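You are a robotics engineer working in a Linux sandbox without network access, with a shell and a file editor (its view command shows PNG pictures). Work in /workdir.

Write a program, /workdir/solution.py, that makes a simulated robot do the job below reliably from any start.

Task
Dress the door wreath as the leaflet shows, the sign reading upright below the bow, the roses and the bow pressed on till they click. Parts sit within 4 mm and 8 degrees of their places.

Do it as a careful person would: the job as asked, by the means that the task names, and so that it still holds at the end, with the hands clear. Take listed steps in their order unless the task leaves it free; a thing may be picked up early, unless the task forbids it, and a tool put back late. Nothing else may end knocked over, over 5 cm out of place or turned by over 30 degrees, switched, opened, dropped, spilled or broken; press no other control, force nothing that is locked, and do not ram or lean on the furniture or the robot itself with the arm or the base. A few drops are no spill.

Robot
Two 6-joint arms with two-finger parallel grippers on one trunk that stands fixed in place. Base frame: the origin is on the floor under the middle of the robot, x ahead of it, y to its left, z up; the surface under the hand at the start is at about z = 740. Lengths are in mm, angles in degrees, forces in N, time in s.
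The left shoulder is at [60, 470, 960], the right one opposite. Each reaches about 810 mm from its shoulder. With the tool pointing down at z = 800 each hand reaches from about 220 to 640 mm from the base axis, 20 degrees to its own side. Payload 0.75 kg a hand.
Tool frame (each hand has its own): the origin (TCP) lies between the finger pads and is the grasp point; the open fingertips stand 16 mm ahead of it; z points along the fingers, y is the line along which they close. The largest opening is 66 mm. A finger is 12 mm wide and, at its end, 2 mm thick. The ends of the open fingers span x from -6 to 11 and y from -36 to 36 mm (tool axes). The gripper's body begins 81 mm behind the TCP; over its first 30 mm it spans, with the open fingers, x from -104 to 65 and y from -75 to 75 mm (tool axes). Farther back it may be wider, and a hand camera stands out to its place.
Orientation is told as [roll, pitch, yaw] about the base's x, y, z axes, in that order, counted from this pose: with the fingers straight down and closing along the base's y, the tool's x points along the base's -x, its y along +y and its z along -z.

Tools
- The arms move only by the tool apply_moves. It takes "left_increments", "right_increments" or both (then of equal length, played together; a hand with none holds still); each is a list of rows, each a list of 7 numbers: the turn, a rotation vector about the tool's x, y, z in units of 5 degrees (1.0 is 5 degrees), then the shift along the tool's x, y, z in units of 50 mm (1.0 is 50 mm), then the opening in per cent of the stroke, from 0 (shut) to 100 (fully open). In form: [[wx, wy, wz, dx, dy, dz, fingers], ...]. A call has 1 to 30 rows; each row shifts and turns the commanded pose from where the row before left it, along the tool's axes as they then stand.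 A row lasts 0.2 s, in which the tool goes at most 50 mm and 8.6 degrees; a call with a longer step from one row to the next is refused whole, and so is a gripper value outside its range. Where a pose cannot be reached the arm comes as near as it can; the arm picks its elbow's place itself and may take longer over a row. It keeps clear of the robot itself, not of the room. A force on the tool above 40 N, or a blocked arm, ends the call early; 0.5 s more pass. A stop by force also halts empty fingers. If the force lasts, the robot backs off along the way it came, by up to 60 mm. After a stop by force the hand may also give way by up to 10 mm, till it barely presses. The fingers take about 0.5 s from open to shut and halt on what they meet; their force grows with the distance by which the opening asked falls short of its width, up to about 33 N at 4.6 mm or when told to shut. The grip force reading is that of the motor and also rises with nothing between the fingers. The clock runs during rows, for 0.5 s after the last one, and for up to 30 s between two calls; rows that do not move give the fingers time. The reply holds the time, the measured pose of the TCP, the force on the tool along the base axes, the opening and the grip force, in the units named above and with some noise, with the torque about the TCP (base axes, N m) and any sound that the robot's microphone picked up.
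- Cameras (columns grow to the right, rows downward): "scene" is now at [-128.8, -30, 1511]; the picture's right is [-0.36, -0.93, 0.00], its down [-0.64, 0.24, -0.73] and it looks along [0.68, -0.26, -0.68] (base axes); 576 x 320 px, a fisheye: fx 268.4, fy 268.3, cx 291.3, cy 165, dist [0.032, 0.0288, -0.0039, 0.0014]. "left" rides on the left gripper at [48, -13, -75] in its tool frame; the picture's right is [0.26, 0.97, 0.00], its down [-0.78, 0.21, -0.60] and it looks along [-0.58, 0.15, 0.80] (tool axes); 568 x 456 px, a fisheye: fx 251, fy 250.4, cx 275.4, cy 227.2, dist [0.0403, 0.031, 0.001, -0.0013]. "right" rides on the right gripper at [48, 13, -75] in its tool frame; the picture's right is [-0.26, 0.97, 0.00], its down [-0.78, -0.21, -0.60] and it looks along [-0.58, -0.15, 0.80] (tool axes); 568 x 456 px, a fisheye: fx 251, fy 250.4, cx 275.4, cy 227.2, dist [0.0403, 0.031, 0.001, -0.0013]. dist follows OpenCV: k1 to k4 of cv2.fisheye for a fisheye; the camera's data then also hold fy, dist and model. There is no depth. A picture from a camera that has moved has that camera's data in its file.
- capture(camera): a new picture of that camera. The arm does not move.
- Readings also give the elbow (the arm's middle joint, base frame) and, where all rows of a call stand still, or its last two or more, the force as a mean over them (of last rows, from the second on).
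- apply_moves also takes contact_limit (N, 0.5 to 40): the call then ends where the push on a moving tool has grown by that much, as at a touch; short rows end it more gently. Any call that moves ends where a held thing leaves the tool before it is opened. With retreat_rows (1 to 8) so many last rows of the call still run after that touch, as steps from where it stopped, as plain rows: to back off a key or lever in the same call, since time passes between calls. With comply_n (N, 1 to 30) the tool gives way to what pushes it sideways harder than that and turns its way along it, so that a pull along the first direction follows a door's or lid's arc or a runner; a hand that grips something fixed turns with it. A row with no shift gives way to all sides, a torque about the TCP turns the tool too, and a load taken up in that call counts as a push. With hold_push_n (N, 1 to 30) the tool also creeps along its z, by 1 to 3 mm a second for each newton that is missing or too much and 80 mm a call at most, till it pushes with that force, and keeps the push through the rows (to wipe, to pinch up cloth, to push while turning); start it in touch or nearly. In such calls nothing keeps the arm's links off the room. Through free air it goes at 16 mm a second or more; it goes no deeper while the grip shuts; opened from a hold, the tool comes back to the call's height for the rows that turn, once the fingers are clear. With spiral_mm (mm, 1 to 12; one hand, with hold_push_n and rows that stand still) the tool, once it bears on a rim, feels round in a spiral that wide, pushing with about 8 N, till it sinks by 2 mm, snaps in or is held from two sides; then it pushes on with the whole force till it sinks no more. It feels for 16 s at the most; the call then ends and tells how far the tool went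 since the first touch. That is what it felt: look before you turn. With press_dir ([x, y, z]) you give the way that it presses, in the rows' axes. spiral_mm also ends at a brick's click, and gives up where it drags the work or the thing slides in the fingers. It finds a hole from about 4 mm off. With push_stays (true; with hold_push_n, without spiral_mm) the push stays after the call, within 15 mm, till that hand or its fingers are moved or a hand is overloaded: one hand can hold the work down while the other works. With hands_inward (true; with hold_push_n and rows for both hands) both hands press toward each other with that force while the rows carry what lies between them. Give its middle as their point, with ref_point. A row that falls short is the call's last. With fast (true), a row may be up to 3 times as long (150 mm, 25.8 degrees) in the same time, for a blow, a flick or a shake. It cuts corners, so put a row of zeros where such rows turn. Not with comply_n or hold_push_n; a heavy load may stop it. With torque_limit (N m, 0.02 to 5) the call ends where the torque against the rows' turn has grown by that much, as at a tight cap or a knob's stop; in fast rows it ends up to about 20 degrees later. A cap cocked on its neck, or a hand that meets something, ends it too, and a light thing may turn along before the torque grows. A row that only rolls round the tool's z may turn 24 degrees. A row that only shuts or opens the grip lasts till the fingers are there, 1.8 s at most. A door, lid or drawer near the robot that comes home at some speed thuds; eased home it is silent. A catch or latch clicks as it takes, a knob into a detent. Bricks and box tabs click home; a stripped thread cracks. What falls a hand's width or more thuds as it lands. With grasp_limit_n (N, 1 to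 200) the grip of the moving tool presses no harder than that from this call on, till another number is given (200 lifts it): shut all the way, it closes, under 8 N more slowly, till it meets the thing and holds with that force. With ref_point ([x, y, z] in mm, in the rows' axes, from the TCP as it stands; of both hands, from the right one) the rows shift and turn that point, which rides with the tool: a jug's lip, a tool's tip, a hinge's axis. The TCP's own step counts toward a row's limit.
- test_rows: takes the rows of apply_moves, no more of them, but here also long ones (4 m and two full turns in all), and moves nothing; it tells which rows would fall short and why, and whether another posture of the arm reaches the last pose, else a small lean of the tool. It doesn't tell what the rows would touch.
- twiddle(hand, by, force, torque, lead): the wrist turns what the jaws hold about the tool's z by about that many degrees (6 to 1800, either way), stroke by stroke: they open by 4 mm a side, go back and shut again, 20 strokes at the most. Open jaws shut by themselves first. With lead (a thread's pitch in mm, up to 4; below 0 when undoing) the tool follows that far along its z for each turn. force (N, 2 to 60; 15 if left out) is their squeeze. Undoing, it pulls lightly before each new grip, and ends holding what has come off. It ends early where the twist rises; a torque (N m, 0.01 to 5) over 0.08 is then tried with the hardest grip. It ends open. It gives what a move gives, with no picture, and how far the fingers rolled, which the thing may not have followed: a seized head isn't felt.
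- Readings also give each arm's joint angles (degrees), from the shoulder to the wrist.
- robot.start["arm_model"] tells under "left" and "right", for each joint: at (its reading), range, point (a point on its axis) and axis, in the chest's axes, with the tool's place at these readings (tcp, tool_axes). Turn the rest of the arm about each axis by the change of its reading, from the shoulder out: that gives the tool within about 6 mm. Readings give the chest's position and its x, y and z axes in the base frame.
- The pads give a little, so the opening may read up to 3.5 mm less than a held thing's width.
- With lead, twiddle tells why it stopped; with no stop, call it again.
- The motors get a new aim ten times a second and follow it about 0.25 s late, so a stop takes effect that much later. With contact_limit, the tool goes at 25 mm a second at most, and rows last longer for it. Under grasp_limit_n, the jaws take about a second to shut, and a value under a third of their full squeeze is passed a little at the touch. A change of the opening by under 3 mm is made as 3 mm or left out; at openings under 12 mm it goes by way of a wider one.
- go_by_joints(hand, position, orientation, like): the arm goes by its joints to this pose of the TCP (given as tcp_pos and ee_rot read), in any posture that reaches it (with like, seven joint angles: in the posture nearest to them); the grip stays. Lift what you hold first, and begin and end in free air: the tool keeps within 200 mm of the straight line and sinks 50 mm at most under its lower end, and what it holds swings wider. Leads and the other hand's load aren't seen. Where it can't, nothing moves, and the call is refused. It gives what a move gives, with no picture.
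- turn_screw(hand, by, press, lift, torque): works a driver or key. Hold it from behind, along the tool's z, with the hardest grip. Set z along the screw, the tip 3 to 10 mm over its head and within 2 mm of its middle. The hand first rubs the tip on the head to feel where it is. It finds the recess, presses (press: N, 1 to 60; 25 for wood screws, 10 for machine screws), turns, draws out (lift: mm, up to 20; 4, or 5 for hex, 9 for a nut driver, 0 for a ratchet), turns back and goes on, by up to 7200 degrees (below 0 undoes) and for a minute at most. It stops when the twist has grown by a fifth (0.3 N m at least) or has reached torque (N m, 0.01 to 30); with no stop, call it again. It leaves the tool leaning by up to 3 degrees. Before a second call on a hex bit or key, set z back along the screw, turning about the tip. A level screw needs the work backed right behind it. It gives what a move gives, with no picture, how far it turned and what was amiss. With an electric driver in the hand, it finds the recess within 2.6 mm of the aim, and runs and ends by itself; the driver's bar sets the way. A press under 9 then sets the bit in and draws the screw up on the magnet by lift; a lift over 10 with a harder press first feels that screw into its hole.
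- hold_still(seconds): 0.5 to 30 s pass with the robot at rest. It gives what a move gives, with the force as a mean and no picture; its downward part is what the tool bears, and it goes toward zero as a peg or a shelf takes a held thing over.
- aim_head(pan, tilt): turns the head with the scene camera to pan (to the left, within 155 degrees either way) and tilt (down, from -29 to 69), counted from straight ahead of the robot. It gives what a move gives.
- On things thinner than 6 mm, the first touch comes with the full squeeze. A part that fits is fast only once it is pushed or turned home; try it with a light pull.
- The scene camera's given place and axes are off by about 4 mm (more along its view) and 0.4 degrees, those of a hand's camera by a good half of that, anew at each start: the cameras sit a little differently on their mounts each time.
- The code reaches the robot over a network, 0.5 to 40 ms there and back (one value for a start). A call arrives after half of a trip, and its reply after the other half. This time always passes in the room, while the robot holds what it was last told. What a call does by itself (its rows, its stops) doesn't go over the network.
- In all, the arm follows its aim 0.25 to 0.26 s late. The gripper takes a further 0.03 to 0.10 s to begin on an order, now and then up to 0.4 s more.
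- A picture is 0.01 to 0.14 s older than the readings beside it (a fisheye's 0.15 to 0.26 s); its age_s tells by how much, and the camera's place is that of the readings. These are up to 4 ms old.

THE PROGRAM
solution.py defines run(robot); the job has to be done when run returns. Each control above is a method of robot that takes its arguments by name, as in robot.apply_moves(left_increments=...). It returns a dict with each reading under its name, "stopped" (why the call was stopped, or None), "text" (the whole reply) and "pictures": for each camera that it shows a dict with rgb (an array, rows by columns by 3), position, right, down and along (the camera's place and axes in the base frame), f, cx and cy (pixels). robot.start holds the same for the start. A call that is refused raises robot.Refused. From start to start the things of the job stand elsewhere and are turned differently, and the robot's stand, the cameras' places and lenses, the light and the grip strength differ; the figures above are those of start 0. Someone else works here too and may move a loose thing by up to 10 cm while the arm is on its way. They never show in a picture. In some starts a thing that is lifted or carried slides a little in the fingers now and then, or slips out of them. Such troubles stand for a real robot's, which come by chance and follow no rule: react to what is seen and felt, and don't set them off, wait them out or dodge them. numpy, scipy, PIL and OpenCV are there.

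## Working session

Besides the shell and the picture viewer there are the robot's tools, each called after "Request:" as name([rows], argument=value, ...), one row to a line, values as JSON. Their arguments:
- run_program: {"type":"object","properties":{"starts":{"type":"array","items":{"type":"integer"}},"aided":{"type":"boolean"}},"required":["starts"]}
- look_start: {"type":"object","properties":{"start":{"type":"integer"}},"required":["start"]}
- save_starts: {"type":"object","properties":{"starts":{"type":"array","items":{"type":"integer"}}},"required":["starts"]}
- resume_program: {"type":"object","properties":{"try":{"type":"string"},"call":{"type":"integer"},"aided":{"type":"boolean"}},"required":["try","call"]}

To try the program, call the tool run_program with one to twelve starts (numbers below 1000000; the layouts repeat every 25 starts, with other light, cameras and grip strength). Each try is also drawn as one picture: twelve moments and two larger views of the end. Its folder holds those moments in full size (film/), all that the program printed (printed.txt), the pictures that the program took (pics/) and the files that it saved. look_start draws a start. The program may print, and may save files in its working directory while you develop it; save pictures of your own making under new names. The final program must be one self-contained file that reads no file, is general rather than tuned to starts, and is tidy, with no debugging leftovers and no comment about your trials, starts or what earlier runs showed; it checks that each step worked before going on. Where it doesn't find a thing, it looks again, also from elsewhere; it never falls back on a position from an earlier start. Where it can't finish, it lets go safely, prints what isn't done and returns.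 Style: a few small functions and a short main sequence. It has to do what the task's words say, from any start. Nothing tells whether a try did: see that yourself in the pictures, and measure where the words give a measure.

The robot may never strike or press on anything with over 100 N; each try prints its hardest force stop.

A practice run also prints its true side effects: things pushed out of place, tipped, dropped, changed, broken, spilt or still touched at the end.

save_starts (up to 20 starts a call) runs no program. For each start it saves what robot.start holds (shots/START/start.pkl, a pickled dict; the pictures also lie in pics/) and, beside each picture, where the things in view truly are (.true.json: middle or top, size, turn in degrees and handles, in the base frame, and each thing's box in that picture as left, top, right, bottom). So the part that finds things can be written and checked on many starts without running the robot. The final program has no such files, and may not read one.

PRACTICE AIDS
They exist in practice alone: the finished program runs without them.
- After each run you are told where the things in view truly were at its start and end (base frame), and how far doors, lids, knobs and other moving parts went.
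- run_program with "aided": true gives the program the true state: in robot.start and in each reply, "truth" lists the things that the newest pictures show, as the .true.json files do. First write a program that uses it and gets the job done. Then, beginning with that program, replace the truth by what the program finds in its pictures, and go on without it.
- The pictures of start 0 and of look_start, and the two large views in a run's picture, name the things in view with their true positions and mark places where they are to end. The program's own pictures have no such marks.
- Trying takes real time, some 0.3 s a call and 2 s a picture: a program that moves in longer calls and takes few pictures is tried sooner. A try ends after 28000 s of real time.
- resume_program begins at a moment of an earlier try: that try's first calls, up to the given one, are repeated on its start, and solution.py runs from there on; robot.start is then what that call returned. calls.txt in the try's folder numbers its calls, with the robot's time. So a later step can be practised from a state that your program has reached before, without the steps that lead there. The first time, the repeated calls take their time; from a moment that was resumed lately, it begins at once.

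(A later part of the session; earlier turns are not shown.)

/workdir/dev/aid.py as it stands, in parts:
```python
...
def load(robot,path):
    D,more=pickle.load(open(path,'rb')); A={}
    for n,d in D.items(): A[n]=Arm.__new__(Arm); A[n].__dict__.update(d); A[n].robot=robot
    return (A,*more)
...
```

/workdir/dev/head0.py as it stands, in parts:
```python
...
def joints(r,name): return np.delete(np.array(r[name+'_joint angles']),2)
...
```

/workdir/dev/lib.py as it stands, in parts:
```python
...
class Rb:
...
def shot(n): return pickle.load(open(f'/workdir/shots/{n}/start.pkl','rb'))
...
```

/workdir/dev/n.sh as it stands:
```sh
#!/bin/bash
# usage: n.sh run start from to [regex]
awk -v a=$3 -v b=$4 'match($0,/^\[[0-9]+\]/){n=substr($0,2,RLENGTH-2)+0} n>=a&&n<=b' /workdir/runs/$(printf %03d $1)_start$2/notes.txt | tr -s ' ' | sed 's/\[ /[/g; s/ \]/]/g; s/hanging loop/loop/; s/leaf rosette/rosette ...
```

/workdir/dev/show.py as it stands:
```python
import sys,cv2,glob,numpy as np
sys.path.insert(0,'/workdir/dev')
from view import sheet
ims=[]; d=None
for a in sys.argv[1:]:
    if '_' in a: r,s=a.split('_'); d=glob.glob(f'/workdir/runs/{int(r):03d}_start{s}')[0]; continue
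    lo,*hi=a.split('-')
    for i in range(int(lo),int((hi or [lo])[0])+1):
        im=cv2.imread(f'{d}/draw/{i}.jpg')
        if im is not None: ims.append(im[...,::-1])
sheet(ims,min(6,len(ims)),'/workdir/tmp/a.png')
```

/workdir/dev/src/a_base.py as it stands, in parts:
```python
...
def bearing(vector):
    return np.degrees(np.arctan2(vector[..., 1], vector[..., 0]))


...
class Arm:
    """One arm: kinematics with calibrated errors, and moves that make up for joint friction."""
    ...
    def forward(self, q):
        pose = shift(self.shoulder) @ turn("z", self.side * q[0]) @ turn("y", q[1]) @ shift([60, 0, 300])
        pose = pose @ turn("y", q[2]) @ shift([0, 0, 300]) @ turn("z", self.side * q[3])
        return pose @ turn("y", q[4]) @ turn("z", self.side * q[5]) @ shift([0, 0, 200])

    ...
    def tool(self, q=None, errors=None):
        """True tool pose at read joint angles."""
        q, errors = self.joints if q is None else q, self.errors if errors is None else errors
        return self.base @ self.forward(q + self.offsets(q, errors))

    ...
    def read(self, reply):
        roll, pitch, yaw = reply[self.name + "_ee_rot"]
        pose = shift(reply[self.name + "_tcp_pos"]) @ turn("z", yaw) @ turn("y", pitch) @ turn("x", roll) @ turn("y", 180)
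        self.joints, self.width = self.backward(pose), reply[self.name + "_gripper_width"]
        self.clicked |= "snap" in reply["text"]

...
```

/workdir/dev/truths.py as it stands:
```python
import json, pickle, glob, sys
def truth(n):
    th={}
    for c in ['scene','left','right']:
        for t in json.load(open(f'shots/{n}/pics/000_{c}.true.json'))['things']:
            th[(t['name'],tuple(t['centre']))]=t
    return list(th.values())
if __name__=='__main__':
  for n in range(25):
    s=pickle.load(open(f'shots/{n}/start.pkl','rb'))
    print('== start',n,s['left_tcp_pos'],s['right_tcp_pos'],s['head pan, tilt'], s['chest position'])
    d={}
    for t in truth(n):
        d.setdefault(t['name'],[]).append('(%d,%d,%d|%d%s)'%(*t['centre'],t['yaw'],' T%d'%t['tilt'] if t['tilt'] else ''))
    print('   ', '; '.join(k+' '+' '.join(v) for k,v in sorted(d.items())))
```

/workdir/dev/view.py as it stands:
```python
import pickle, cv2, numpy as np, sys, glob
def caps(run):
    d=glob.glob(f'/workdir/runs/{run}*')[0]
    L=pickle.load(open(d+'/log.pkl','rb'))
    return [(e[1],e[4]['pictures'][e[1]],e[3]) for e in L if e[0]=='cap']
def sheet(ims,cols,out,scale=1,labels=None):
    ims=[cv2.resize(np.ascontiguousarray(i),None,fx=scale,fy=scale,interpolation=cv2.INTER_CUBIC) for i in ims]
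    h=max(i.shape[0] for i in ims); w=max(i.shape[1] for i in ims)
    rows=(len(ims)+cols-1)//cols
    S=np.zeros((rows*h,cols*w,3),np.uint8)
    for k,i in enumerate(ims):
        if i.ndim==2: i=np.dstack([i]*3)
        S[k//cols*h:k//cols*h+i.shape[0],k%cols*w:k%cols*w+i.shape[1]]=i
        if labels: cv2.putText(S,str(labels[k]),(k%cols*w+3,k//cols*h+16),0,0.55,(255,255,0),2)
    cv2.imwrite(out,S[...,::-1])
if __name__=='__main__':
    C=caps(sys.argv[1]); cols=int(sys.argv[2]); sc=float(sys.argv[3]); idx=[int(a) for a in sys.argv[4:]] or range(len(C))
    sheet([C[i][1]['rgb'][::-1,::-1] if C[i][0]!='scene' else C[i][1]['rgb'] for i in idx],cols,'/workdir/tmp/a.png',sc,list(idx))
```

```bash
cd /workdir; W=190 dev/n.sh 27 8 690 882 "inspect|plan|last look|grab|TROUBLE|check|goal|>>|hover|reach|take|in_hand|sink|slide" | head -60
```

```text
[694] grab loop 14.8 [0.8 -0.3 0.7] [29.6 62.6 45.9 5.2 43 -8.5]
[697] in_hand loop 0.59 [-0.1 0.7 -0.2] [-2 -1 0.5] #90
[697] goal 13 11.5
[702] in_hand loop 0.59 [0.1 0.7 -0.3] [-2.1 -0.7 0.6] #91
[725] inspect loop 0.51 [440.4 -178.2 749.5] 5 121 parterr [3.6 -0.9 1.5] T 1 yaw 1 #94
[725] plan loop 1 right 7.3
[732] last look loop 0.44 [1.2 -0.7 0.6] parterr [4.8 -1.6 2.1] T 1 yaw 1 #95
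[735] grab loop 14.8 [0.6 1.1 -0.4] [28.8 57 58 21.6 90.4 -146.7]
[738] in_hand loop 0.41 [1.9 0.2 0.5] [0.3 -0.1 -0] #96
[738] goal 0 2.5
[742] in_hand loop 0.41 [1.7 0.3 0.5] [0.1 -0.1 0.1] #97
[746] in_hand loop 0.46 [1.6 0.3 0.1] [2.1 -0.1 3.2] #99
[752] hover [0.2 0.2 25.1] [43 58 48 12 41 -14] TRUE [2.5 1.8 22] tilt 4 yaw -1
[753] sink 11.09
[758] in_hand loop 0.43 [1.6 0.4 0.3] [0.3 -0.1 1.2] #101
[761] in_hand loop 0.5 [1.7 0.5 0] [1.2 0.1 3.5] #103
[764] hover [-0.3 0.5 25.1] [44 58 47 11 41 -14] TRUE [3.5 3.8 22] tilt 3 yaw -1
[765] sink 9.33
[770] in_hand loop 0.41 [1.4 0.5 0.4] [-0.7 -0 3.1] #105
[774] in_hand loop 0.31 [1.2 0.2 0.2] [0.9 0 1.4] #107
[782] hover [0.5 -0.2 26.8] [44 56 50 11 40 -11]
[783] sink 4.36
[784] slide 0 [2.4 1.4 10.3]
[786] slide 90 [2.4 2.6 10.1]
[788] slide 180 [0.4 0.6 9.8]
[790] slide 270 [1.3 0.3 10.1]
[792] slide 360 [2.9 1.5 9.9]
[798] in_hand loop 0.32 [1 0.2 0.2] [0.3 0.1 1.1] #109
[802] in_hand loop 0.3 [1.1 0 0.3] [0.1 0.1 0.5] #111
[808] hover [-0.5 0.2 25.1] [44 56 51 9 39 -9]
[809] sink 0.04
[810] slide 0 [3.8 -0.4 9.6]
[812] slide 90 [5 2 8.9]
[814] slide 180 [2.3 0.9 8.6]
[816] slide 270 [1.8 -0.5 6]
[818] slide 360 [2.3 1.3 5.4]
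[824] in_hand loop 0.3 [0.9 0.1 0.2] [-0.3 -0.1 0.3] #113
[825] >> ['heard: thud'] None
[828] in_hand loop 0.25 [0.7 -0 0] [-0 -0.1 0.7] #115
[838] hover [-0.9 -0.2 24] [44 56 52 10 38 -10] TRUE [-28.5 -14.4 16] tilt 14 yaw -29
[839] sink 4.01
[840] slide 0 [-0.5 0.4 4.6]
[842] slide 90 [0.9 2.7 4.9]
[844] slide 180 [-1.7 2.2 4.9]
[846] slide 270 [1 0.5 4.4]
[848] slide 360 [2.6 0.7 4]
[865] check loop 0.22 [2.6 -2.1 3.6] 6.0 -10.6 ringerr [3.4 -2.1] -0.5 parterr [30.2 7.7 9.4] T 5 yaw 16 #120
[880] check loop 0.18 [4.8 -3 1.2] 4.9 -5.1 ringerr [3.3 -2.6] -0.5 parterr [32.3 6.4 5.3] T 5 yaw 21 #124
[880] TROUBLE the loop is not seen at its place
```

```bash
cd /workdir; python3 dev/show.py 27_8 95-118; W=170 dev/n.sh 27 4 130 300 "reach|take|note"
```

```text
[158] reach rosette (5,) left [0.8275160571527703, 2.057649098946853]
[177] note left [('lea', 674, 132, 0.8), ('lea', 545, 147, 0.78), ('lea', 548, 267, 0.78), ('lea', 674, 279, 0.78), ('sig', 425, 198, 0.85)]
[242] reach rosette (7,) left [1.1145277945318786, inf]
[242] take hold peg [0.3 20 0] 1 1.86
[287] note left [('lea', 674, 132, 0.8), ('lea', 674, 279, 0.78), ('lea', 548, 267, 0.76), ('sig', 425, 198, 0.85), ('whi', 347, -153, 0.46), ('whi', 350, 42, 0.43)]
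```

View /workdir/tmp/a.png

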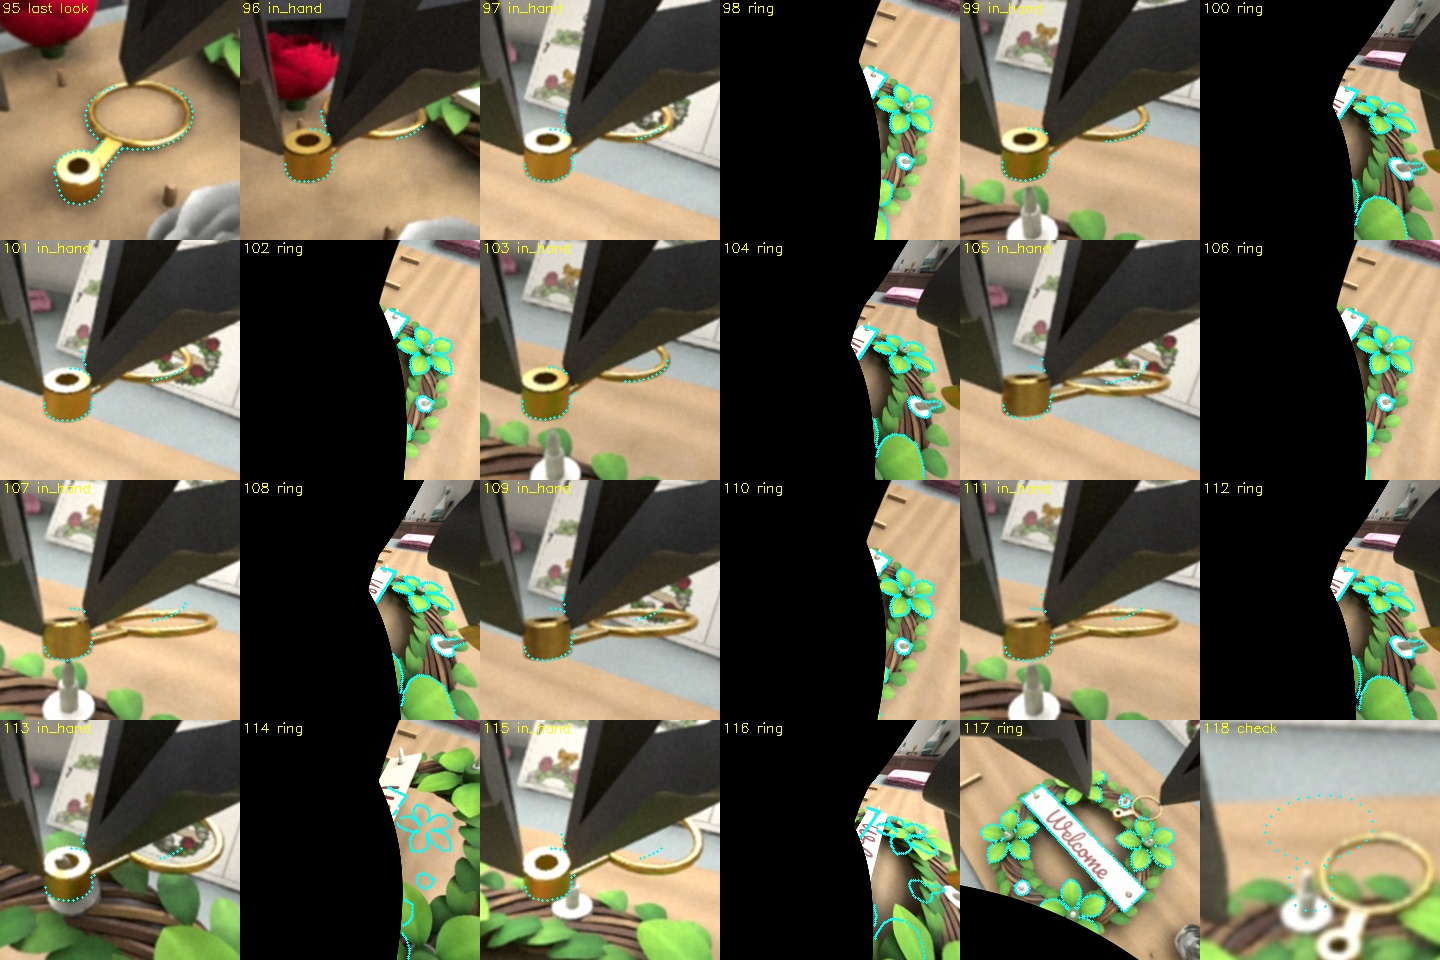

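```bash
cd /workdir; W=170 dev/n.sh 27 15 1380 1510 "inspect|plan|last look|grab|TROUBLE|goal|>>|hover|settle"; python3 - <<'E'
import pickle
for s,n in((15,1424),(15,1506),(6,609),(14,689),(10,819)):
    L=pickle.load(open(f'/workdir/runs/027_start{s}/log.pkl','rb')); name,kw,r=L[n-1]; a='right' if 'right_increments' in kw else 'left'
    print(s,n,len(kw[a+'_increments']),[l for l in r['text'].split('\n') if not l.startswith(('left','right','time','chest','head'))],r[a+'_tcp_pos'],r[a+'_ee_rot'],r[a+'_joint angles'])
E
```

```text
[1419] inspect white rose 0.47 [314.9 -251 752.9] 62 -180 parterr [17.9 5 31.9] T 61 yaw -3 #212
[1419] plan white rose 1 right 1.6
[1424] TROUBLE the right arm stopped short: out of reach
[1501] inspect white rose 0.47 [312.3 -240.5 742.9] 49 -158 parterr [15.3 15.5 21.9] T 61 yaw 1 #218
[1501] plan white rose 1 right 3.0
[1506] TROUBLE the right arm stopped short: out of reach
15 1424 8 [] [283.3, -255.8, 838.0] [5.8, 42.4, -175.1] [68.5, 7.6, 0.0, 144.4, -76.0, 41.8, -48.5]
15 1506 8 [] [281.2, -257.4, 826.6] [2.1, 38.3, -153.7] [56.9, 2.6, 0.0, 153.2, -113.1, 22.2, -40.2]
6 609 1 [] [448.7, 79.1, 796.8] [1.5, -16.1, -45.3] [45.8, 41.0, 0.0, 81.0, -2.5, 42.1, 2.3]
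14 689 1 ['stops so far: 1, the hardest at 40 N'] [503.7, 90.6, 799.8] [-0.1, -21.3, -38.6] [40.8, 43.9, 0.0, 75.9, -1.1, 39.0, 2.9]
10 819 21 [] [489.8, -62.4, 886.8] [7.4, -37.8, -105.4] [43.0, 66.9, 0.0, 19.2, 30.6, 70.1, -64.4]
```

```bash
cd /workdir; W=170 dev/n.sh 27 16 1490 1770 "inspect|plan|last look|grab|TROUBLE|check|goal|>>|hover|seek|press|in_hand|put"; echo; W=170 dev/n.sh 27 17 1460 1670 "inspect|plan|last look|grab|TROUBLE|check|goal|>>|hover|seek|press|in_hand|put"
```

```text
[1528] inspect bow 0.55 [603.2 -193.6 748.9] 1 -9 parterr [-0.7 9.5 -0.1] T 0 yaw 1 #232
[1528] plan bow 1 right 3.7
[1535] last look bow 0.44 [-0.1 -0.5 0.1] parterr [-0.7 9 0] T 0 yaw 1 #233
[1538] grab bow 12.6 [-0.5 0.6 0.1] [15.9 54.6 64.3 44.5 54 -96]
[1541] in_hand bow 0.36 [0.2 -0.9 -0.4] [2.1 0.1 -1.4] #234
[1541] goal 0 2.9
[1544] >> [] stopped in row 1 (right hand): the held thing left the tool; the commanded pose is now the measured one
[1544] TROUBLE the right arm stopped short: stopped in row 1 (right hand): the held thing left the tool; the commanded pose is now the measured one
[1601] inspect bow 0.36 [443.7 81.8 766.7] 38 -30 parterr [-0.3 7.7 37.7] T 37 yaw -6 #239
[1601] plan bow 1 left 2.1
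[1608] last look bow 0.37 [0.9 0.4 0.7] parterr [0.7 8.1 38.4] T 37 yaw -6 #240
[1612] grab bow 12.8 [-0.7 -0.5 0.2] [48.1 40 82 -5 43.9 -67.5]
[1615] in_hand bow 0.36 [1.5 -0.8 0.1] [2.7 -0.1 -1.5] #241
[1615] goal 0 0.9
[1619] in_hand bow 0.38 [1.4 -0.5 0.2] [2.1 -0.2 -1.6] #242
[1622] in_hand bow 0.37 [1.4 -0.9 0.2] [2.9 -0.2 -1.9] #244
[1624] hover [0.3 -0.2 13.4] [34 50 57 32 69 -68] TRUE [-0.7 -3.3 9.5] tilt 1 yaw 0
[1626] >> [] stopped in row 3 (left hand): it sank and bears again, or is held from two sides; the commanded pose is now the measured one
[1626] seek False [4.7 2.7 -0]
[1627] press 13 False [4.6 2.8 -0.4]
[1628] press 18 False [4.5 2.8 -0.6]
[1629] press 23 False [3.9 1.5 -1.6]
[1630] press 28 False [3.6 1 -2]
[1636] in_hand bow 0.3 [1.3 -0.9 0.2] [2.6 -0.2 -1.7] #246
[1640] in_hand bow 0.24 [1.2 -1.8 0.3] [4 -0.1 -1.2] #248
[1645] hover [0.4 -0.4 14.6] [34 46 65 32 64 -67]
[1647] seek False [2 0.9 0.9]
[1648] press 13 False [2.1 0.7 0.5]
[1649] press 18 False [1.9 0.6 0.4]
[1650] press 23 False [1.7 0.4 0.3]
[1651] press 28 False [1.6 0.1 0]
[1657] in_hand bow 0.15 [0.2 -1.4 0.1] [4.4 -0.1 1.6] #250
[1660] in_hand bow 0.16 [0.9 -1.1 0.3] [2.5 0 0.6] #252
[1662] hover [0.1 0.7 13.8] [33 45 67 33 65 -68]
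[1664] >> [] stopped in row 3 (left hand): it sank and bears again, or is held from two sides; the commanded pose is now the measured one
[1664] seek False [-7.1 -1.6 -6.7]
[1665] press 13 False [-7.3 -1.8 -7.2]
[1666] press 18 False [-7.9 -1.9 -7.6]
[1667] press 23 False [-9 -1.6 -8.8]
[1668] press 28 False [-10 -0.5 -11.2]
[1670] TROUBLE the bow would not go onto its peg
[1674] put back 6 0.5 [507.9 247.8 749]
[1678] in_hand bow 0.13 [0.4 -0.8 0.2] [2.1 0.2 1.8] #254
[1722] inspect bow 0.47 [506 248.3 748.4] 0 37 parterr [-7.7 9.3 -0.6] T 0 yaw 1 #258
[1722] plan bow 1 left 1.0
[1729] last look bow 0.44 [0 0.1 0.2] parterr [-7.7 9.4 -0.4] T 0 yaw 1 #259
[1732] grab bow 13.2 [-0.3 -0.7 -1.7] [22.4 37.1 90.8 16.7 40.4 -40.1]
[1735] in_hand bow 0.38 [0.1 1 -0.2] [-2.5 0.4 2.3] #260
[1735] goal 0 0.7
[1739] in_hand bow 0.4 [0 0.9 -0.4] [-2.2 0.3 2] #261
[1742] in_hand bow 0.41 [0.1 0.9 -0.5] [-2.3 0.3 1.9] #263
[1750] hover [-0.4 -0.2 14] [38 46 62 20 67 -61] TRUE [-1.7 -3.3 6.5] tilt 4 yaw 0
[1752] seek False [2.7 -0 5.3]
[1753] >> ['heard: snap'] None
[1753] press 13 True [2.4 0.3 3.6]

[1483] inspect bow 0.54 [714.7 -235.8 738.6] 0 23 parterr [6.7 -3.5 -1.4] T 0 yaw 0 #227
[1483] plan bow 1 right 19.0
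[1483] plan bow 73 right 18.6
[1483] plan bow 145 right 18.6
[1489] last look bow 0.47 [0 -0.4 0.9] parterr [6.7 -3.9 -0.5] T 0 yaw 0 #228
[1498] grab bow 13.3 [2 1.1 3.5] [17.1 64.5 42.7 15.7 42.5 -97.7]
[1501] in_hand bow 0.39 [1.6 -2 0.1] [2.4 -0 -2.7] #229
[1501] goal 0 2.9
[1505] in_hand bow 0.38 [1.6 -1.8 -0.1] [1.9 -0 -2.7] #230
[1509] in_hand bow 0.39 [1.6 -1.9 -0] [2.4 0 -2.7] #232
[1519] hover [0.5 0.9 17.8] [56 61 36 -22 64 -22]
[1521] seek False [1.4 -1 -0.9]
[1522] press 13 False [1.2 -1.2 -1.2]
[1523] press 18 False [0.9 -1.9 -1.3]
[1524] press 23 False [1.3 -2.6 -1.5]
[1525] press 28 False [2 -3.1 -1.8]
[1531] in_hand bow 0.31 [1.5 -1.7 0.1] [2.2 0.1 -2.9] #234
[1534] in_hand bow 0.19 [0.9 -1.2 -0.7] [0.6 0.2 -1.8] #236
[1538] hover [0.6 0.1 15.2] [56 57 45 -25 60 -18]
[1540] seek False [-0.9 0.3 -1.8]
[1541] press 13 False [0.2 0.8 -2.4]
[1542] press 18 False [0.5 0.3 -2.8]
[1543] press 23 False [1.2 -0.6 -3.6]
[1544] press 28 False [1.1 -1.2 -3.5]
[1550] in_hand bow 0.16 [0.8 -0.8 -0.7] [-0.3 0.2 -0.9] #238
[1553] in_hand bow 0.18 [1 -1.4 -1.1] [0.8 0.3 -2.4] #240
[1555] hover [0.3 -0.6 14.5] [56 55 48 -25 57 -19]
[1557] seek False [2.8 2.3 -2.7]
[1558] press 13 False [3 1.8 -3]
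[1559] press 18 False [3.1 0.7 -3.5]
[1560] press 23 False [3.8 -0.3 -3.9]
[1561] press 28 False [4.5 -1.7 -4.7]
[1563] TROUBLE the bow would not go onto its peg
[1564] put back 41 0.4 [444.2 -240.7 749]
[1569] in_hand bow 0.19 [0.9 -1.3 -0.9] [0.6 0.2 -3.6] #242
[1618] inspect bow 0.52 [450.4 -251.4 748.9] 0 -64 parterr [4.1 -2.6 -0.1] T 0 yaw 0 #246
[1618] plan bow 1 right 4.4
[1625] last look bow 0.43 [-0.1 -0.5 0.1] parterr [4 -3.2 -0.1] T 0 yaw 0 #247
[1628] grab bow 13.1 [-1.4 2.8 -1.8] [38 27.3 114.6 -47.8 26.1 60.7]
[1631] in_hand bow 0.23 [-1.3 -1.7 0.3] [3.7 0.4 -3.8] #248
[1631] goal 0 1.1
[1635] in_hand bow 0.21 [-0.6 -1.2 0.3] [2.5 0.3 -3.2] #249
[1638] in_hand bow 0.22 [0.3 -1.2 0.9] [5 0.3 -0.4] #251
[1643] hover [-0.1 -0.6 15.3] [45 54 48 15 57 -48] TRUE [2.5 -1 10.5] tilt 6 yaw -1
[1645] >> [] stopped in row 3 (right hand): it sank and bears again, or is held from two sides; the commanded pose is now the measured one
[1645] seek False [-0.9 0.8 1.9]
[1646] press 13 False [-1.9 -0.2 0.3]
[1647] press 18 False [-2.1 -0.6 -0.2]
[1648] >> ['heard: snap'] None
[1648] press 23 True [-2.2 -0.9 -1.2]
[1669] check bow 0.45 [-0.6 0.2 0.7] 0.4 -0.5 ringerr [6.5 -2] 0.2 parterr [6.4 -2.6 0.2] T 0 yaw 0 #256
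```

```bash
cd /workdir; python3 dev/show.py 27_17 227-236 238 248 27_16 239-248 260 263
```

```text
(no output)
```

View /workdir/tmp/a.png

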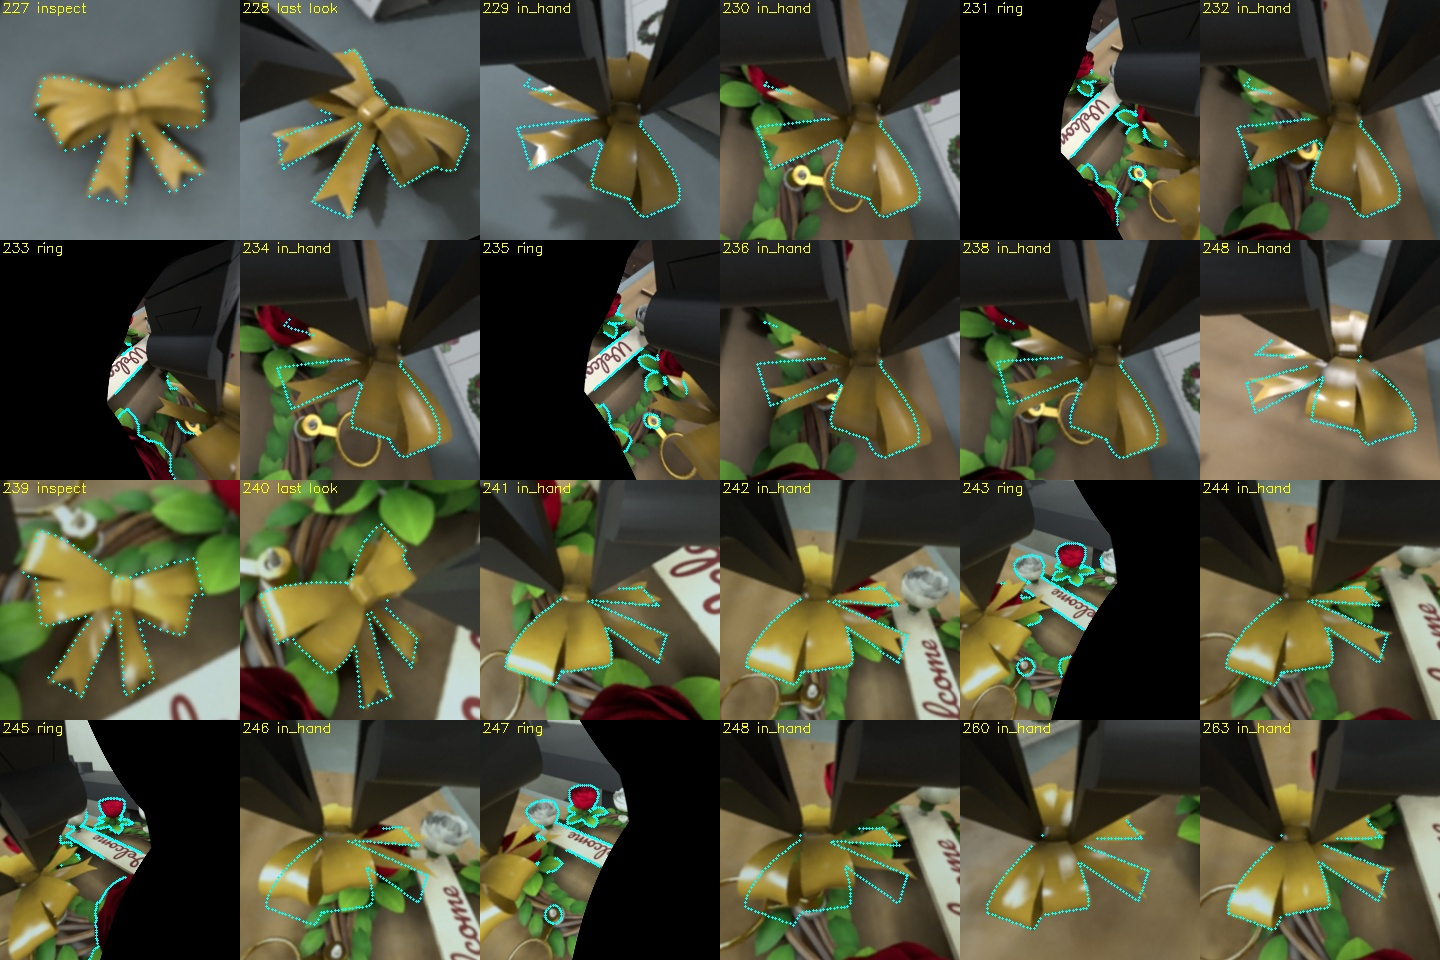

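```bash
cd /workdir; grep -h -E "hover" runs/027_start*/notes.txt >/dev/null; python3 dev/tries.py 27 bow | grep -v '^10 ' | cut -c1-150; for s in 4 6 7 8 9 11 13 14 15; do W=120 dev/n.sh 27 $s 0 9999 "grab bow|in_hand bow" | sed -n '1p;$p' | tr '\n' ' '; echo; done
```

```text
11 1645 bow [33, 58, 42, 25, 71, -69] (-2,2,z-4,t2)-0pP 1 OK
13 1438 bow [40, 59, 42, 23, 60, -56] (0,-0,z-2,t1)0pP 1 OK
14 1885 bow [37, 61, 37, 27, 66, -62] (-2,2,z-1,t1)1pppP 1 OK
15 2166 bow [38, 64, 36, 41, 58, -66] (-2,1,z-2,t2)-2pP 1 OK
16 1612 bow [34, 50, 57, 32, 69, -68] (-1,-3,z-4,t1)3pppp ()0pppp ()-0pppp 3 FAIL
16 1732 bow [38, 46, 62, 20, 67, -61] (-2,-3,z-8,t4)2P 1 OK
17 1498 bow [56, 61, 36, -22, 64, -22] ()-3pppp ()1pppp ()1pppp 3 FAIL
17 1628 bow [45, 54, 48, 15, 57, -48] (2,-1,z-5,t6)4ppP 1 OK
4 2910 bow [29, 60, 40, 36, 65, -73] (-2,1,z-0,t2)6pppP 1 OK
6 1610 bow [42, 55, 48, 26, 57, -52] (-2,2,z-2,t2)0pP 1 OK
7 1666 bow [35, 61, 38, 34, 66, -68] (-1,0,z-1,t2)2ppP 1 OK
8 3075 bow [33, 66, 30, 41, 71, -77] (-1,2,z-1,t2)3pppP 1 OK
9 1618 bow [31, 52, 56, 36, 61, -77] (1,2,z-5,t2)2pppP 1 OK
lea 111111211111111141111111111111111211111111111111111
sig 511111111113
han 111111111111151
red 1011111111111111111111111111111111121111111111111
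whi 0000000000000000000000111131111121111111111111211111111
bow 0000001111010111111
[2869] grab bow 13.0 [0.1 -0 -0.4] [-3.8 56.8 53.1 20.9 53 -82] [2921] in_hand bow 0.38 [1.2 -0.2 -0.5] [1.6 0.2 -0.1] #418 
[1610] grab bow 12.7 [-2.3 0.6 -2.1] [16.3 51.4 68.3 -2.8 31 7.2] [1620] in_hand bow 0.37 [0.8 0 -0.1] [1.4 -0.1 0.3] #246 
[1625] grab bow 13.1 [-0.2 0.6 1.8] [25.6 60.3 47.2 -26.6 57.8 88.6] [1678] in_hand bow 0.35 [0.1 -0.4 -0.9] [1.6 0.3 -0.4] #267 
[3031] grab bow 12.8 [-0.6 -0.4 -1.8] [6.3 56.5 56.1 35.4 59.2 -84.4] [3086] in_hand bow 0.35 [0.3 -0.6 -0.5] [2.8 0.2 -0.2] #447 
[1540] grab bow 12.8 [1.4 -0.3 1.2] [6.5 58.1 58.2 33.5 32.8 -47.7] [1628] in_hand bow 0.29 [1.3 0.5 0.1] [-0.3 -0.5 1.9] #252 
[1539] grab bow 12.8 [0.1 -0.7 -0.6] [5.2 61.8 56.2 46.2 19.5 -57.4] [1655] in_hand bow 0.45 [0.7 -0.6 -0.4] [1.4 -0.2 0.7] #255 
[1438] grab bow 12.8 [0.2 -1.2 -0] [14.2 42.1 85.4 -6.2 20.8 3] [1448] in_hand bow 0.4 [0 -0.8 -0.7] [0.8 0.4 -1.2] #231 
[1885] grab bow 12.8 [0.3 0.3 1.6] [12.7 46.4 76.2 -14 26.9 22.4] [1897] in_hand bow 0.41 [0.3 -0.6 -0.3] [0.9 0.2 -0.5] #292 
[2126] grab bow 13.4 [1.4 -2.6 -0.4] [19.6 65.9 48.1 -9.5 15.4 -0.5] [2177] in_hand bow 0.38 [0.6 -0.4 -0.3] [2.3 0.2 0.2] #288 
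```

```bash
cd /workdir; W=130 dev/n.sh 27 17 670 1400 "grab|hover|seek|take hold|check (ros|loop)|snap" | sed 's/ringerr.*//' | cut -c1-110; python3 - <<'E'
import pickle,numpy as np
L=pickle.load(open('/workdir/runs/027_start17/log.pkl','rb')); last=None
for n,(name,kw,r) in enumerate(L,1):
    T=r.get('truth') if name=='capture' else None
    if not T or not 600<n<1450: continue
    R=[t for t in T if 'vine' in t['name']]
    if not R: continue
    R=R[0]; c=[t for t in T if 'rosette' in t['name'] and t['centre'][0]>R['centre'][0] and t['centre'][1]<R['centre'][1]]
    if c: 
        k=(round((c[0]['yaw']-R['yaw']+36)%72-36),R['yaw'],R['centre'][:2])
        if k!=last: print(n,k,end='; ')
        last=k
E
```

```text
[687] check loop 0.44 [-0.4 -0.3 3.3] 8.4 -2.7 
[699] check rosette 0.46 [-0 -0.4 0.8] 0.2 0.9 
[746] grab red rose 51.9 [0.2 0.1 -0] [64 55.7 59.4 7 28.7 -8.8]
[760] hover [-0 -0.5 14.9] [54 36 88 -42 50 92] TRUE [0.1 -2.5 16.5] tilt 0 yaw -2
[762] seek False [2.4 -1.4 -1]
[764] >> ['heard: snap'] None
[800] check rosette 0.52 [-0.3 -0.3 0] 0.4 -1.1 
[847] grab red rose 50.8 [-1.2 -0.2 0.6] [33.6 28.8 112.3 28.8 61.9 -145.4]
[866] hover [-0.3 -0.3 14.9] [67 47 64 -1 40 4] TRUE [0.9 0.7 10.5] tilt 2 yaw -3
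[868] seek False [0.5 3 5.1]
[870] >> ['heard: snap'] None
[904] check rosette 0.47 [-0.6 0.5 -0.6] 0.4 7.4 
[904] take hold rosette (0, 0, 0) 0 2.04
[914] grab rosette 13.9 [0.7 -0.5 -0.1] [47.7 43.3 76.3 2.6 40.9 -5.6]
[935] check rosette 0.45 [0.4 -0.6 -0.3] 0.2 5.5 
[935] take hold rosette (0, 0, 0) 0 2.2
[945] grab rosette 13.9 [-0.2 1.8 0.4] [47.7 43.7 75.5 2.3 41.2 -4.2]
[966] check rosette 0.45 [-0.4 -0.1 0.1] 0.2 2.5 
[1011] grab red rose 51.3 [-0.2 0.3 -0.7] [39.5 25.9 114.4 -29 44.4 109.9]
[1028] hover [0.4 -0.6 13.7] [48 41 73 1 47 2] TRUE [1.1 -1.7 14.5] tilt 0 yaw -2
[1030] seek False [1.2 0.9 0.4]
[1032] >> ['heard: snap'] None
[1068] check rosette 0.51 [0.1 -0.1 0.2] 0.1 -0.5 
[1113] grab red rose 51.2 [0.9 0.1 -1.6] [14.2 34.6 97.5 5.1 44.9 -41.4]
[1129] hover [-0 0.1 14] [60 37 79 2 61 3] TRUE [-0.5 0.6 14.5] tilt 1 yaw -2
[1131] seek False [1.4 1.2 -0.2]
[1132] >> ['heard: snap'] None
[1198] grab white rose 45.1 [-0.7 0.5 -1.3] [30.6 43.4 87.5 54.8 50.3 -110.4]
[1213] hover [-0.1 -0.2 15.7] [64 57 50 -12 36 20] TRUE [1.8 1.1 13.5] tilt 0 yaw -3
[1215] seek False [0.4 2.4 3.4]
[1218] >> ['heard: snap'] None
[1279] grab white rose 45.2 [-1.9 -0.6 -2.5] [24.3 43.2 79.5 2.9 43.3 -6.5]
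[1294] hover [0.2 -0 15] [64 42 71 10 55 -27] TRUE [0.8 -2 13.5] tilt 2 yaw -3
[1296] seek False [0.4 -0.8 1.7]
[1297] >> ['heard: snap'] None
[1361] grab white rose 44.4 [-0.6 0.2 -0.9] [16 23.7 118.3 0.9 38.8 -1.3]
[1375] hover [-0 -0.1 14] [52 42 70 1 69 42] TRUE [0.2 -1.1 11.5] tilt 1 yaw 0
[1377] seek False [1.3 0 2.8]
[1379] >> ['heard: snap'] None
602 (1, -91.0, [375.0, 41.0]); 677 (2, -91.0, [374.0, 41.0]); 775 (7, -93.0, [374.0, 41.0]); 881 (7, -94.0, [374.0, 43.0]); 925 (5, -93.0, [376.0, 41.0]); 956 (3, -93.0, [378.0, 40.0]); 1043 (11, -94.0, [381.0, 40.0]); 1143 (12, -93.0, [379.0, 44.0]); 1229 (12, -94.0, [379.0, 46.0]); 1308 (12, -93.0, [379.0, 45.0]); 1390 (13, -95.0, [384.0, 44.0]); 1440 (13, -95.0, [385.0, 44.0]); 
```

```bash
cd /workdir; python3 - <<'E'
import pickle
for s,n in((15,1424),(15,1506),(6,609),(14,689),(10,819)):
    L=pickle.load(open(f'/workdir/runs/027_start{s}/log.pkl','rb')); name,kw,r=L[n-1]
    print(s,n,[l for l in r['text'].split('\n') if 'reach' in l], [round(x,2) for x in list(kw.values())[0][-1]],L[n-2][2]['right_joint angles'])
E
W=150 dev/n.sh 27 14 620 700 "grab|hover|sink|slide|take hold|check|>>|TROUB|settle" | sed 's/ringerr.*//'; echo;  W=150 dev/n.sh 27 9 440 472 "grab|last|settle"; W=150 dev/n.sh 27 15 120 140 "grab|ring|settle|take"; python3 - <<'E'
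import pickle
print({k:(v['range']) for k,v in enumerate(pickle.load(open('/workdir/shots/0/start.pkl','rb'))['arm_model']['right']['joints'])})
E
```

```text
15 1424 ["right hand out of reach, approached as far as the arm can: row 6 (row 6: the arm would meet the robot's body; short by 12.0 mm and 0.0 degrees)"] [0.01, -0.0, -0.01, -0.19, -0.02, 0.19, 96.97] [67.8, -3.7, 0.0, 142.2, -63.0, 46.2, -66.7]
15 1506 ["right hand out of reach, approached as far as the arm can: row 6 (row 6: the arm would meet the robot's body; short by 8.0 mm and 0.0 degrees)"] [0.01, -0.02, -0.01, -0.19, -0.01, 0.22, 96.97] [57.0, -13.5, 0.0, 149.4, -65.9, 23.8, -90.2]
6 609 ["left hand out of reach, approached as far as the arm can: row 1 (row 1: the arm can't take that pose from this posture; short by 0.0 mm and 3.0 degrees)"] [0, 0, 0, 0, 0, 0, 34.24] [-13.6, 3.7, 0.0, 99.2, 3.0, 76.8, -1.2]
14 689 ["left hand out of reach, approached as far as the arm can: row 1 (row 1: the arm can't take that pose from this posture; short by 0.0 mm and 4.0 degrees)"] [0, 0, 0, 0, 0, 0, 33.79] [-12.8, 3.3, 0.0, 100.6, 1.1, 73.3, -1.1]
[625] grab rosette 14.6 [0.1 0.3 1.2] [10.9 49.9 70.4 -5.3 32.5 10.2]
[643] hover [-0.3 0.1 25.8] [44 38 83 -14 34 29] TRUE [1.3 -0.4 25] tilt 0 yaw 0
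[644] sink -0.02
[645] slide 0 [0.2 -0.1 0.2]
[648] >> [] stopped in row 1 (left hand): the force on the tool passed its limit at 40 N (the readings are from after the stop); the commanded pose is
[648] TROUBLE the left arm stopped short: stopped in row 1 (left hand): the force on the tool passed its limit at 40 N (the readings are from after th
[669] check rosette 0.5 [0.2 -0.5 -0.3] 0.3 -3.6 
[669] take hold rosette (0, 0, 0) 1 2.14
[687] grab rosette 14.5 [0.7 3.4 -0.5] [40.2 43.8 76.2 0.7 38.7 -2.1]
[689] TROUBLE the left arm stopped short: out of reach

[466] last look rosette 0.45 [0.1 0.2 0.3] parterr [7.5 3.2 2] T 0 yaw 0 #56
[471] grab rosette 0.0 [2.4 -0.1 3.1] [18.2 60 63 -70 23.6 82]
[127] ring 0.62 [486.6 87 776.4] 0.6 [-0.2 0.6 1.4] ringerr [-3.4 7] 0.6 #1
[127] ring 0.68 [487.3 85.8 774.1] 0.5 [0.8 -1.1 -2.3] ringerr [-2.7 5.8] 0.5 #2
[127] take hold peg [-70 -0.6 0] 1 1.64
[132] ring 0.63 [486.9 86.3 774.9] 0.6 [-0.4 0.5 0.8] ringerr [-3.1 6.3] 0.6 #3
[139] grab peg 0.0 [-0.1 -1.8 2.5] [49.9 37.3 84.4 -1.9 50.1 0.9]Traceback (most recent call last):
  File "<stdin>", line 4, in <module>
KeyError: 'right_joint angles'
Traceback (most recent call last):
  File "<stdin>", line 2, in <module>
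KeyError: 'joints'
```

```bash
cd /workdir; python3 - <<'E'
import re,glob,numpy as np
rows={}
for d in sorted(glob.glob('runs/027_start*')):
    L=open(d+'/notes.txt').read().split('\n'); prev=''
    for i,l in enumerate(L):
        m=re.match(r'\[(\d+)\] grab (.*?) ([\d.]+) \[(.*?)\] \[(.*?)\]',l)
        if m:
            if d.endswith('t10') and int(m[1])>450: break
            v=np.array(m[4].split(),float); k=m[2]+('*' if 'last look' not in L[i-1]+L[i-2] else '')
            h=next((x for x in L[i+1:i+14] if 'hover' in x and 'TRUE' in x),None); e=''
            if h and '*' not in k:
                u=re.findall(r'\[([-\d. e+]+)\]',h[h.index('hover'):]); e=f"/{np.array(u[2].split(),float)[2]-np.array(u[0].split(),float)[2]:.0f}t{re.search(r'tilt (\d+)',h)[1]}"
            rows.setdefault(k,[]).append((v[2],f'{v[2]:.1f}:{m[3]}{e}'))
for k,v in rows.items():
    if 'rose' in k and 'tte' not in k: continue
    print(k,' '.join(x[1] for x in sorted(v)))
import pickle
print(pickle.load(open('/workdir/shots/0/start.pkl','rb'))['arm_model']['right'])
E
```

```text
peg* -2.6:4.1 -2.1:4.0 -2.1:4.1 -1.7:4.1 -1.7:6.4 -1.4:4.1 -1.3:4.1 -1.1:4.1 -0.9:4.0 -0.8:4.1 -0.6:4.0 -0.4:4.1 -0.4:4.1 -0.1:4.1 0.2:4.0 0.4:4.0 0.4:4.3 0.6:3.8 0.7:4.0 0.9:3.8 1.2:3.9 2.3:3.8 2.5:0.0
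leaf rosette -1.7:13.9 -1.6:14.8/0t1 -1.2:13.9 -1.1:13.9 -1.1:13.9 -1.1:13.9 -1.1:13.9/-1t0 -1.1:14.2/-0t0 -1.1:14.9/-0t0 -1.0:13.9 -0.9:13.9 -0.9:14.2/-0t0 -0.9:14.6 -0.9:14.8/0t0 -0.8:14.0/-1t1 -0.8:14.1/-1t1 -0.8:14.3/0t1 -0.8:14.8/-1t1 -0.7:13.9 -0.7:13.9 -0.7:13.9 -0.7:14.3/0t0 -0.7:14.4/0t0 -0.7:14.5/1t0 -0.7:15.0/-2t1 -0.6:14.8/-1t1 -0.5:13.9 -0.4:13.9 -0.4:13.9/0t0 -0.3:13.9 -0.3:14.8/-0t0 -0.3:14.8/0t0 -0.3:14.8/0t1 -0.1:13.9 -0.1:14.0/-1t1 -0.1:14.1/-4t4 -0.1:14.3/-1t1 -0.1:14.6/-1t1 -0.1:14.7/-1t1 -0.0:14.2/-3t3 0.0:13.9/-1t0 0.0:14.1/-1t0 0.1:13.9 0.1:13.9 0.1:13.9 0.1:13.9 0.1:14.7/-1t0 0.2:13.9 0.2:14.0/-2t0 0.2:14.8/-0t0 0.3:13.9 0.3:14.8/-1t1 0.3:14.8/-1t1 0.4:13.9/-2t0 0.4:14.6/-1t1 0.5:13.9/-1t1 0.5:14.0/-0t1 0.5:14.5/-0t0 0.6:13.9 0.6:13.9 0.7:13.6 0.7:14.6/0t0 0.8:14.2/-0t1 0.8:14.6/-2t2 0.9:13.9 0.9:14.6 1.0:14.7/-1t1 1.0:14.8/-1t1 1.2:13.8/-3t1 1.2:14.6/-1t0 1.5:13.6 1.6:13.9 1.7:14.3/-1t0 1.9:13.9/2t0 2.0:0.0 3.1:0.0
leaf rosette* -2.2:13.8 -1.9:14.5 -1.1:13.9 -1.0:13.9 -1.0:13.9 -0.9:14.5 -0.8:14.3 -0.7:13.9 -0.7:14.3 -0.7:14.5 -0.6:14.8 -0.6:14.9 -0.5:14.5 -0.4:14.0 -0.2:13.9 -0.2:14.1 -0.1:13.9 0.1:14.2 0.2:13.8 0.2:14.1 0.2:14.6 0.3:14.6 0.4:13.9 0.5:14.2 0.6:14.1 0.7:14.8 0.8:14.3
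sign -1.9:39.1/1t0 -1.2:39.1/-1t1 -1.1:39.1/-2t1 -0.9:39.1/-1t1 -0.8:39.1/-2t1 -0.5:39.2/-1t1 -0.2:39.2/-1t1 1.5:39.1/-0t0 1.5:39.1/-1t1 1.9:39.0/-0t0 2.4:38.9/-2t1
hanging loop -1.2:13.9/-2t2 -0.9:13.9/-2t2 -0.8:14.1/-4t2 -0.6:13.9/-1t1 -0.4:14.8/-3t4 -0.2:14.8/-3t1 0.1:0.0 0.4:13.4/-4t3 0.7:14.6 0.7:14.7/-6t4 0.7:14.8 0.7:14.8/-1t2 0.8:14.6/-2t2 1.4:14.6/-4t2 1.7:13.9/-4t2 1.8:14.6/-2t3
hanging loop* -1.4:14.8 -0.9:15.0 -0.4:13.9 -0.1:13.8 0.2:14.6 0.9:13.9 0.9:14.1 0.9:14.9 1.0:13.9 1.2:13.8 1.4:13.9
bow -2.1:12.7/-2t2 -1.8:12.8 -1.8:13.1/-5t6 -1.7:13.2/-8t4 -1.5:12.8/-2t2 -0.7:13.3 -0.6:12.8 -0.5:12.8/-4t2 -0.4:12.7/-0t2 -0.4:12.8/-5t2 -0.4:13.0 -0.4:13.4 -0.1:12.8/-1t2 -0.0:12.8/-2t1 0.1:12.6 0.1:12.8/-1t2 0.2:12.8/-4t1 1.2:12.8 1.6:12.8/-1t1 1.8:13.1
bow* 3.5:13.3
{'at': [11.71, 2.92, 0.0, 83.91, -0.09, 94.13, 11.53], 'range': [[-175.0, 175.0], [-104.0, 70.0], [0.0, 0.0], [2.0, 178.0], [-175.0, 175.0], [-105.0, 126.0], [-175.0, 175.0]], 'point': [[60.0, -470.0, -48.0], [60.0, -470.0, 0.0], [60.0, -470.0, 0.0], [133.2, -454.8, 296.6], [328.8, -414.3, 307.6], [426.5, -394.0, 313.2], [424.8, -394.6, 208.4]], 'axis': [[0.0, 0.0, 1.0], [-0.203, 0.9792, 0.0], [0.0, 0.0, 0.0], [-0.203, 0.9792, 0.0], [0.9777, 0.2026, 0.0553], [-0.2029, 0.9792, -0.0016], [-0.0161, -0.005, -0.9999]], 'slides': [False, False, False, False, False, False, False], 'tcp': [423.4, -395.0, 113.4], 'tool_axes': [[-0.9999, -0.0022, 0.0154], [-0.0023, 1.0, -0.005], [-0.0153, -0.005, -0.9999]]}
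```

```bash
cd /workdir; cat > tmp/t28.py <<'E'
exec(open('/workdir/dev/lib.py').read())
import re
W=[]; A={a:Arm(Rb(shot(0)),a) for a in('left','right')}
for d in sorted(glob.glob('/workdir/runs/027_start*')):
    L=pickle.load(open(d+'/log.pkl','rb'))
    for n,(name,kw,r) in enumerate(L,1):
        if name=='apply_moves':
            a='right' if 'right_increments' in kw else 'left'; A[a].read(r); T=A[a].forward(A[a].joints); w=T[:3,3]-200*T[:3,2]
            W.append((*w,'body' in r['text'],A[a].joints[2],A[a].joints[3]))
    N=open(d+'/notes.txt').read().split('\n')
    for l in N:
        m=re.match(r'\[(\d+)\] grab hanging loop ([\d.]+)',l)
        if m and 'start10' not in d:
            n=int(m[1]); name,kw,r=L[n-1]; a='right' if 'right_increments' in kw else 'left'; A[a].read(r); A[a].errors=pickle.load(open(d+'/cal.pkl','rb'))[a][0]; T=A[a].tool()
            t=[t for k in range(n-1,0,-1) for t in L[k][2].get('truth',[]) if L[k][0]=='capture' and 'loop' in t['name']][0]
            print(m[2],round((bearing(T[:3,1])-t['yaw'])%45),end='; ')
W=np.array(W,float); print(); print(W[W[:,3]>0].round()); ok=W[W[:,3]==0]; ok=ok[np.argsort(ok[:,0])]; print(ok[:400:16].round())
E
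python3 tmp/t28.py
```

```text
13.9 20; 13.9 21; 13.9 21; 13.4 22; 13.9 22; 13.9 21; 13.8 20; 14.6 3; 13.9 23; 14.6 2; 14.8 43; 14.8 40; 14.6 45; 15.0 42; 13.9 24; 13.9 19; 14.6 0; 14.9 43; 14.1 20; 0.0 32; 14.6 39; 14.1 20; 14.8 44; 14.8 4; 14.7 3; 14.8 2; 13.8 21; 
[[ 226.  -85.  996.    1.  103.    5.]
 [ 229. -107.  988.    1.  108.    5.]
 [ 222.  -72. 1009.    1.  100.    2.]
 [ 221.  -76. 1014.    1.  101.    2.]
 [ 220.  -76. 1014.    1.  101.    2.]
 [ 215.  -81. 1023.    1.  103.    2.]
 [ 215.  -81. 1022.    1.  103.    2.]
 [ 215. -110. 1016.    1.  110.    6.]
 [ 215. -110. 1016.    1.  110.    6.]
 [ 216. -106. 1008.    1.  109.    7.]
 [ 226. -119. 1003.    1.  111.   11.]
 [ 217. -101. 1010.    1.  108.    4.]
 [ 217. -101. 1010.    1.  108.    4.]
 [ 219. -102. 1014.    1.  108.    5.]
 [ 219. -102. 1013.    1.  108.    5.]
 [ 215. -110. 1022.    1.  109.    5.]
 [ 215. -110. 1022.    1.  109.    5.]
 [ 223.  -79. 1015.    1.  102.    2.]
 [ 222.  -75. 1016.    1.  101.    2.]
 [ 220.  -84. 1019.    1.  103.    1.]
 [ 220.  -84. 1019.    1.  103.    1.]
 [ 222. -113. 1006.    1.  110.    2.]
 [ 222. -110. 1005.    1.  109.    2.]
 [ 221. -107. 1007.    1.  109.    1.]
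 [ 219. -118. 1004.    1.  111.    3.]
 [ 220. -115. 1002.    1.  111.    3.]
 [ 217. -120. 1007.    1.  112.    3.]
 [ 223.  -89. 1004.    1.  104.   -1.]
 [ 223.  -88. 1004.    1.  104.   -1.]
 [ 220.  -94. 1007.    1.  106.   -1.]
 [ 148. -247.  985.    1.  144.  -76.]
 [ 167. -306.  983.    1.  153. -113.]
 [ 150. -275.  985.    1.  150.  -89.]
 [ 155. -262.  984.    1.  147.  -81.]
 [ 167. -303.  984.    1.  153. -110.]
 [ 149. -253.  984.    1.  146.  -78.]
 [ 164. -299.  984.    1.  152. -105.]
 [ 152. -276.  985.    1.  149.  -89.]]
[[ 146. -250. 1039.    0.  143.  -63.]
 [ 152. -276.  984.    0.  150.  -89.]
 [ 167. -303.  984.    0.  153. -110.]
 [ 183.   23. 1004.    0.   77.  -58.]
 [ 190.  111. 1045.    0.  111.  -26.]
 [ 192.  140. 1049.    0.  117.  -23.]
 [ 196. -270. 1038.    0.  142.  -32.]
 [ 197. -273. 1083.    0.  138.  -26.]
 [ 198. -259. 1038.    0.  140.  -31.]
 [ 199.   43.  940.    0.   69.  -64.]
 [ 201.   34.  959.    0.   72.  -62.]
 [ 202.   -6. 1047.    0.   82.  -16.]
 [ 204.  -64. 1087.    0.   96.  -19.]
 [ 205.  355. 1083.    0.  148.  -20.]
 [ 206.  354. 1044.    0.  152.  -25.]
 [ 207.   37. 1058.    0.   90.  -40.]
 [ 209.  354. 1045.    0.  151.  -25.]
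 [ 211. -120.  930.    0.  113.  -62.]
 [ 213.  121. 1046.    0.  111.  -19.]
 [ 215. -110. 1038.    0.  109.    5.]
 [ 216.    5.  975.    0.   80.  -63.]
 [ 216. -111. 1033.    0.  109.    6.]
 [ 217. -103. 1088.    0.  104.    5.]
 [ 217. -120. 1038.    0.  111.    2.]
 [ 218. -102. 1091.    0.  103.    2.]]
```

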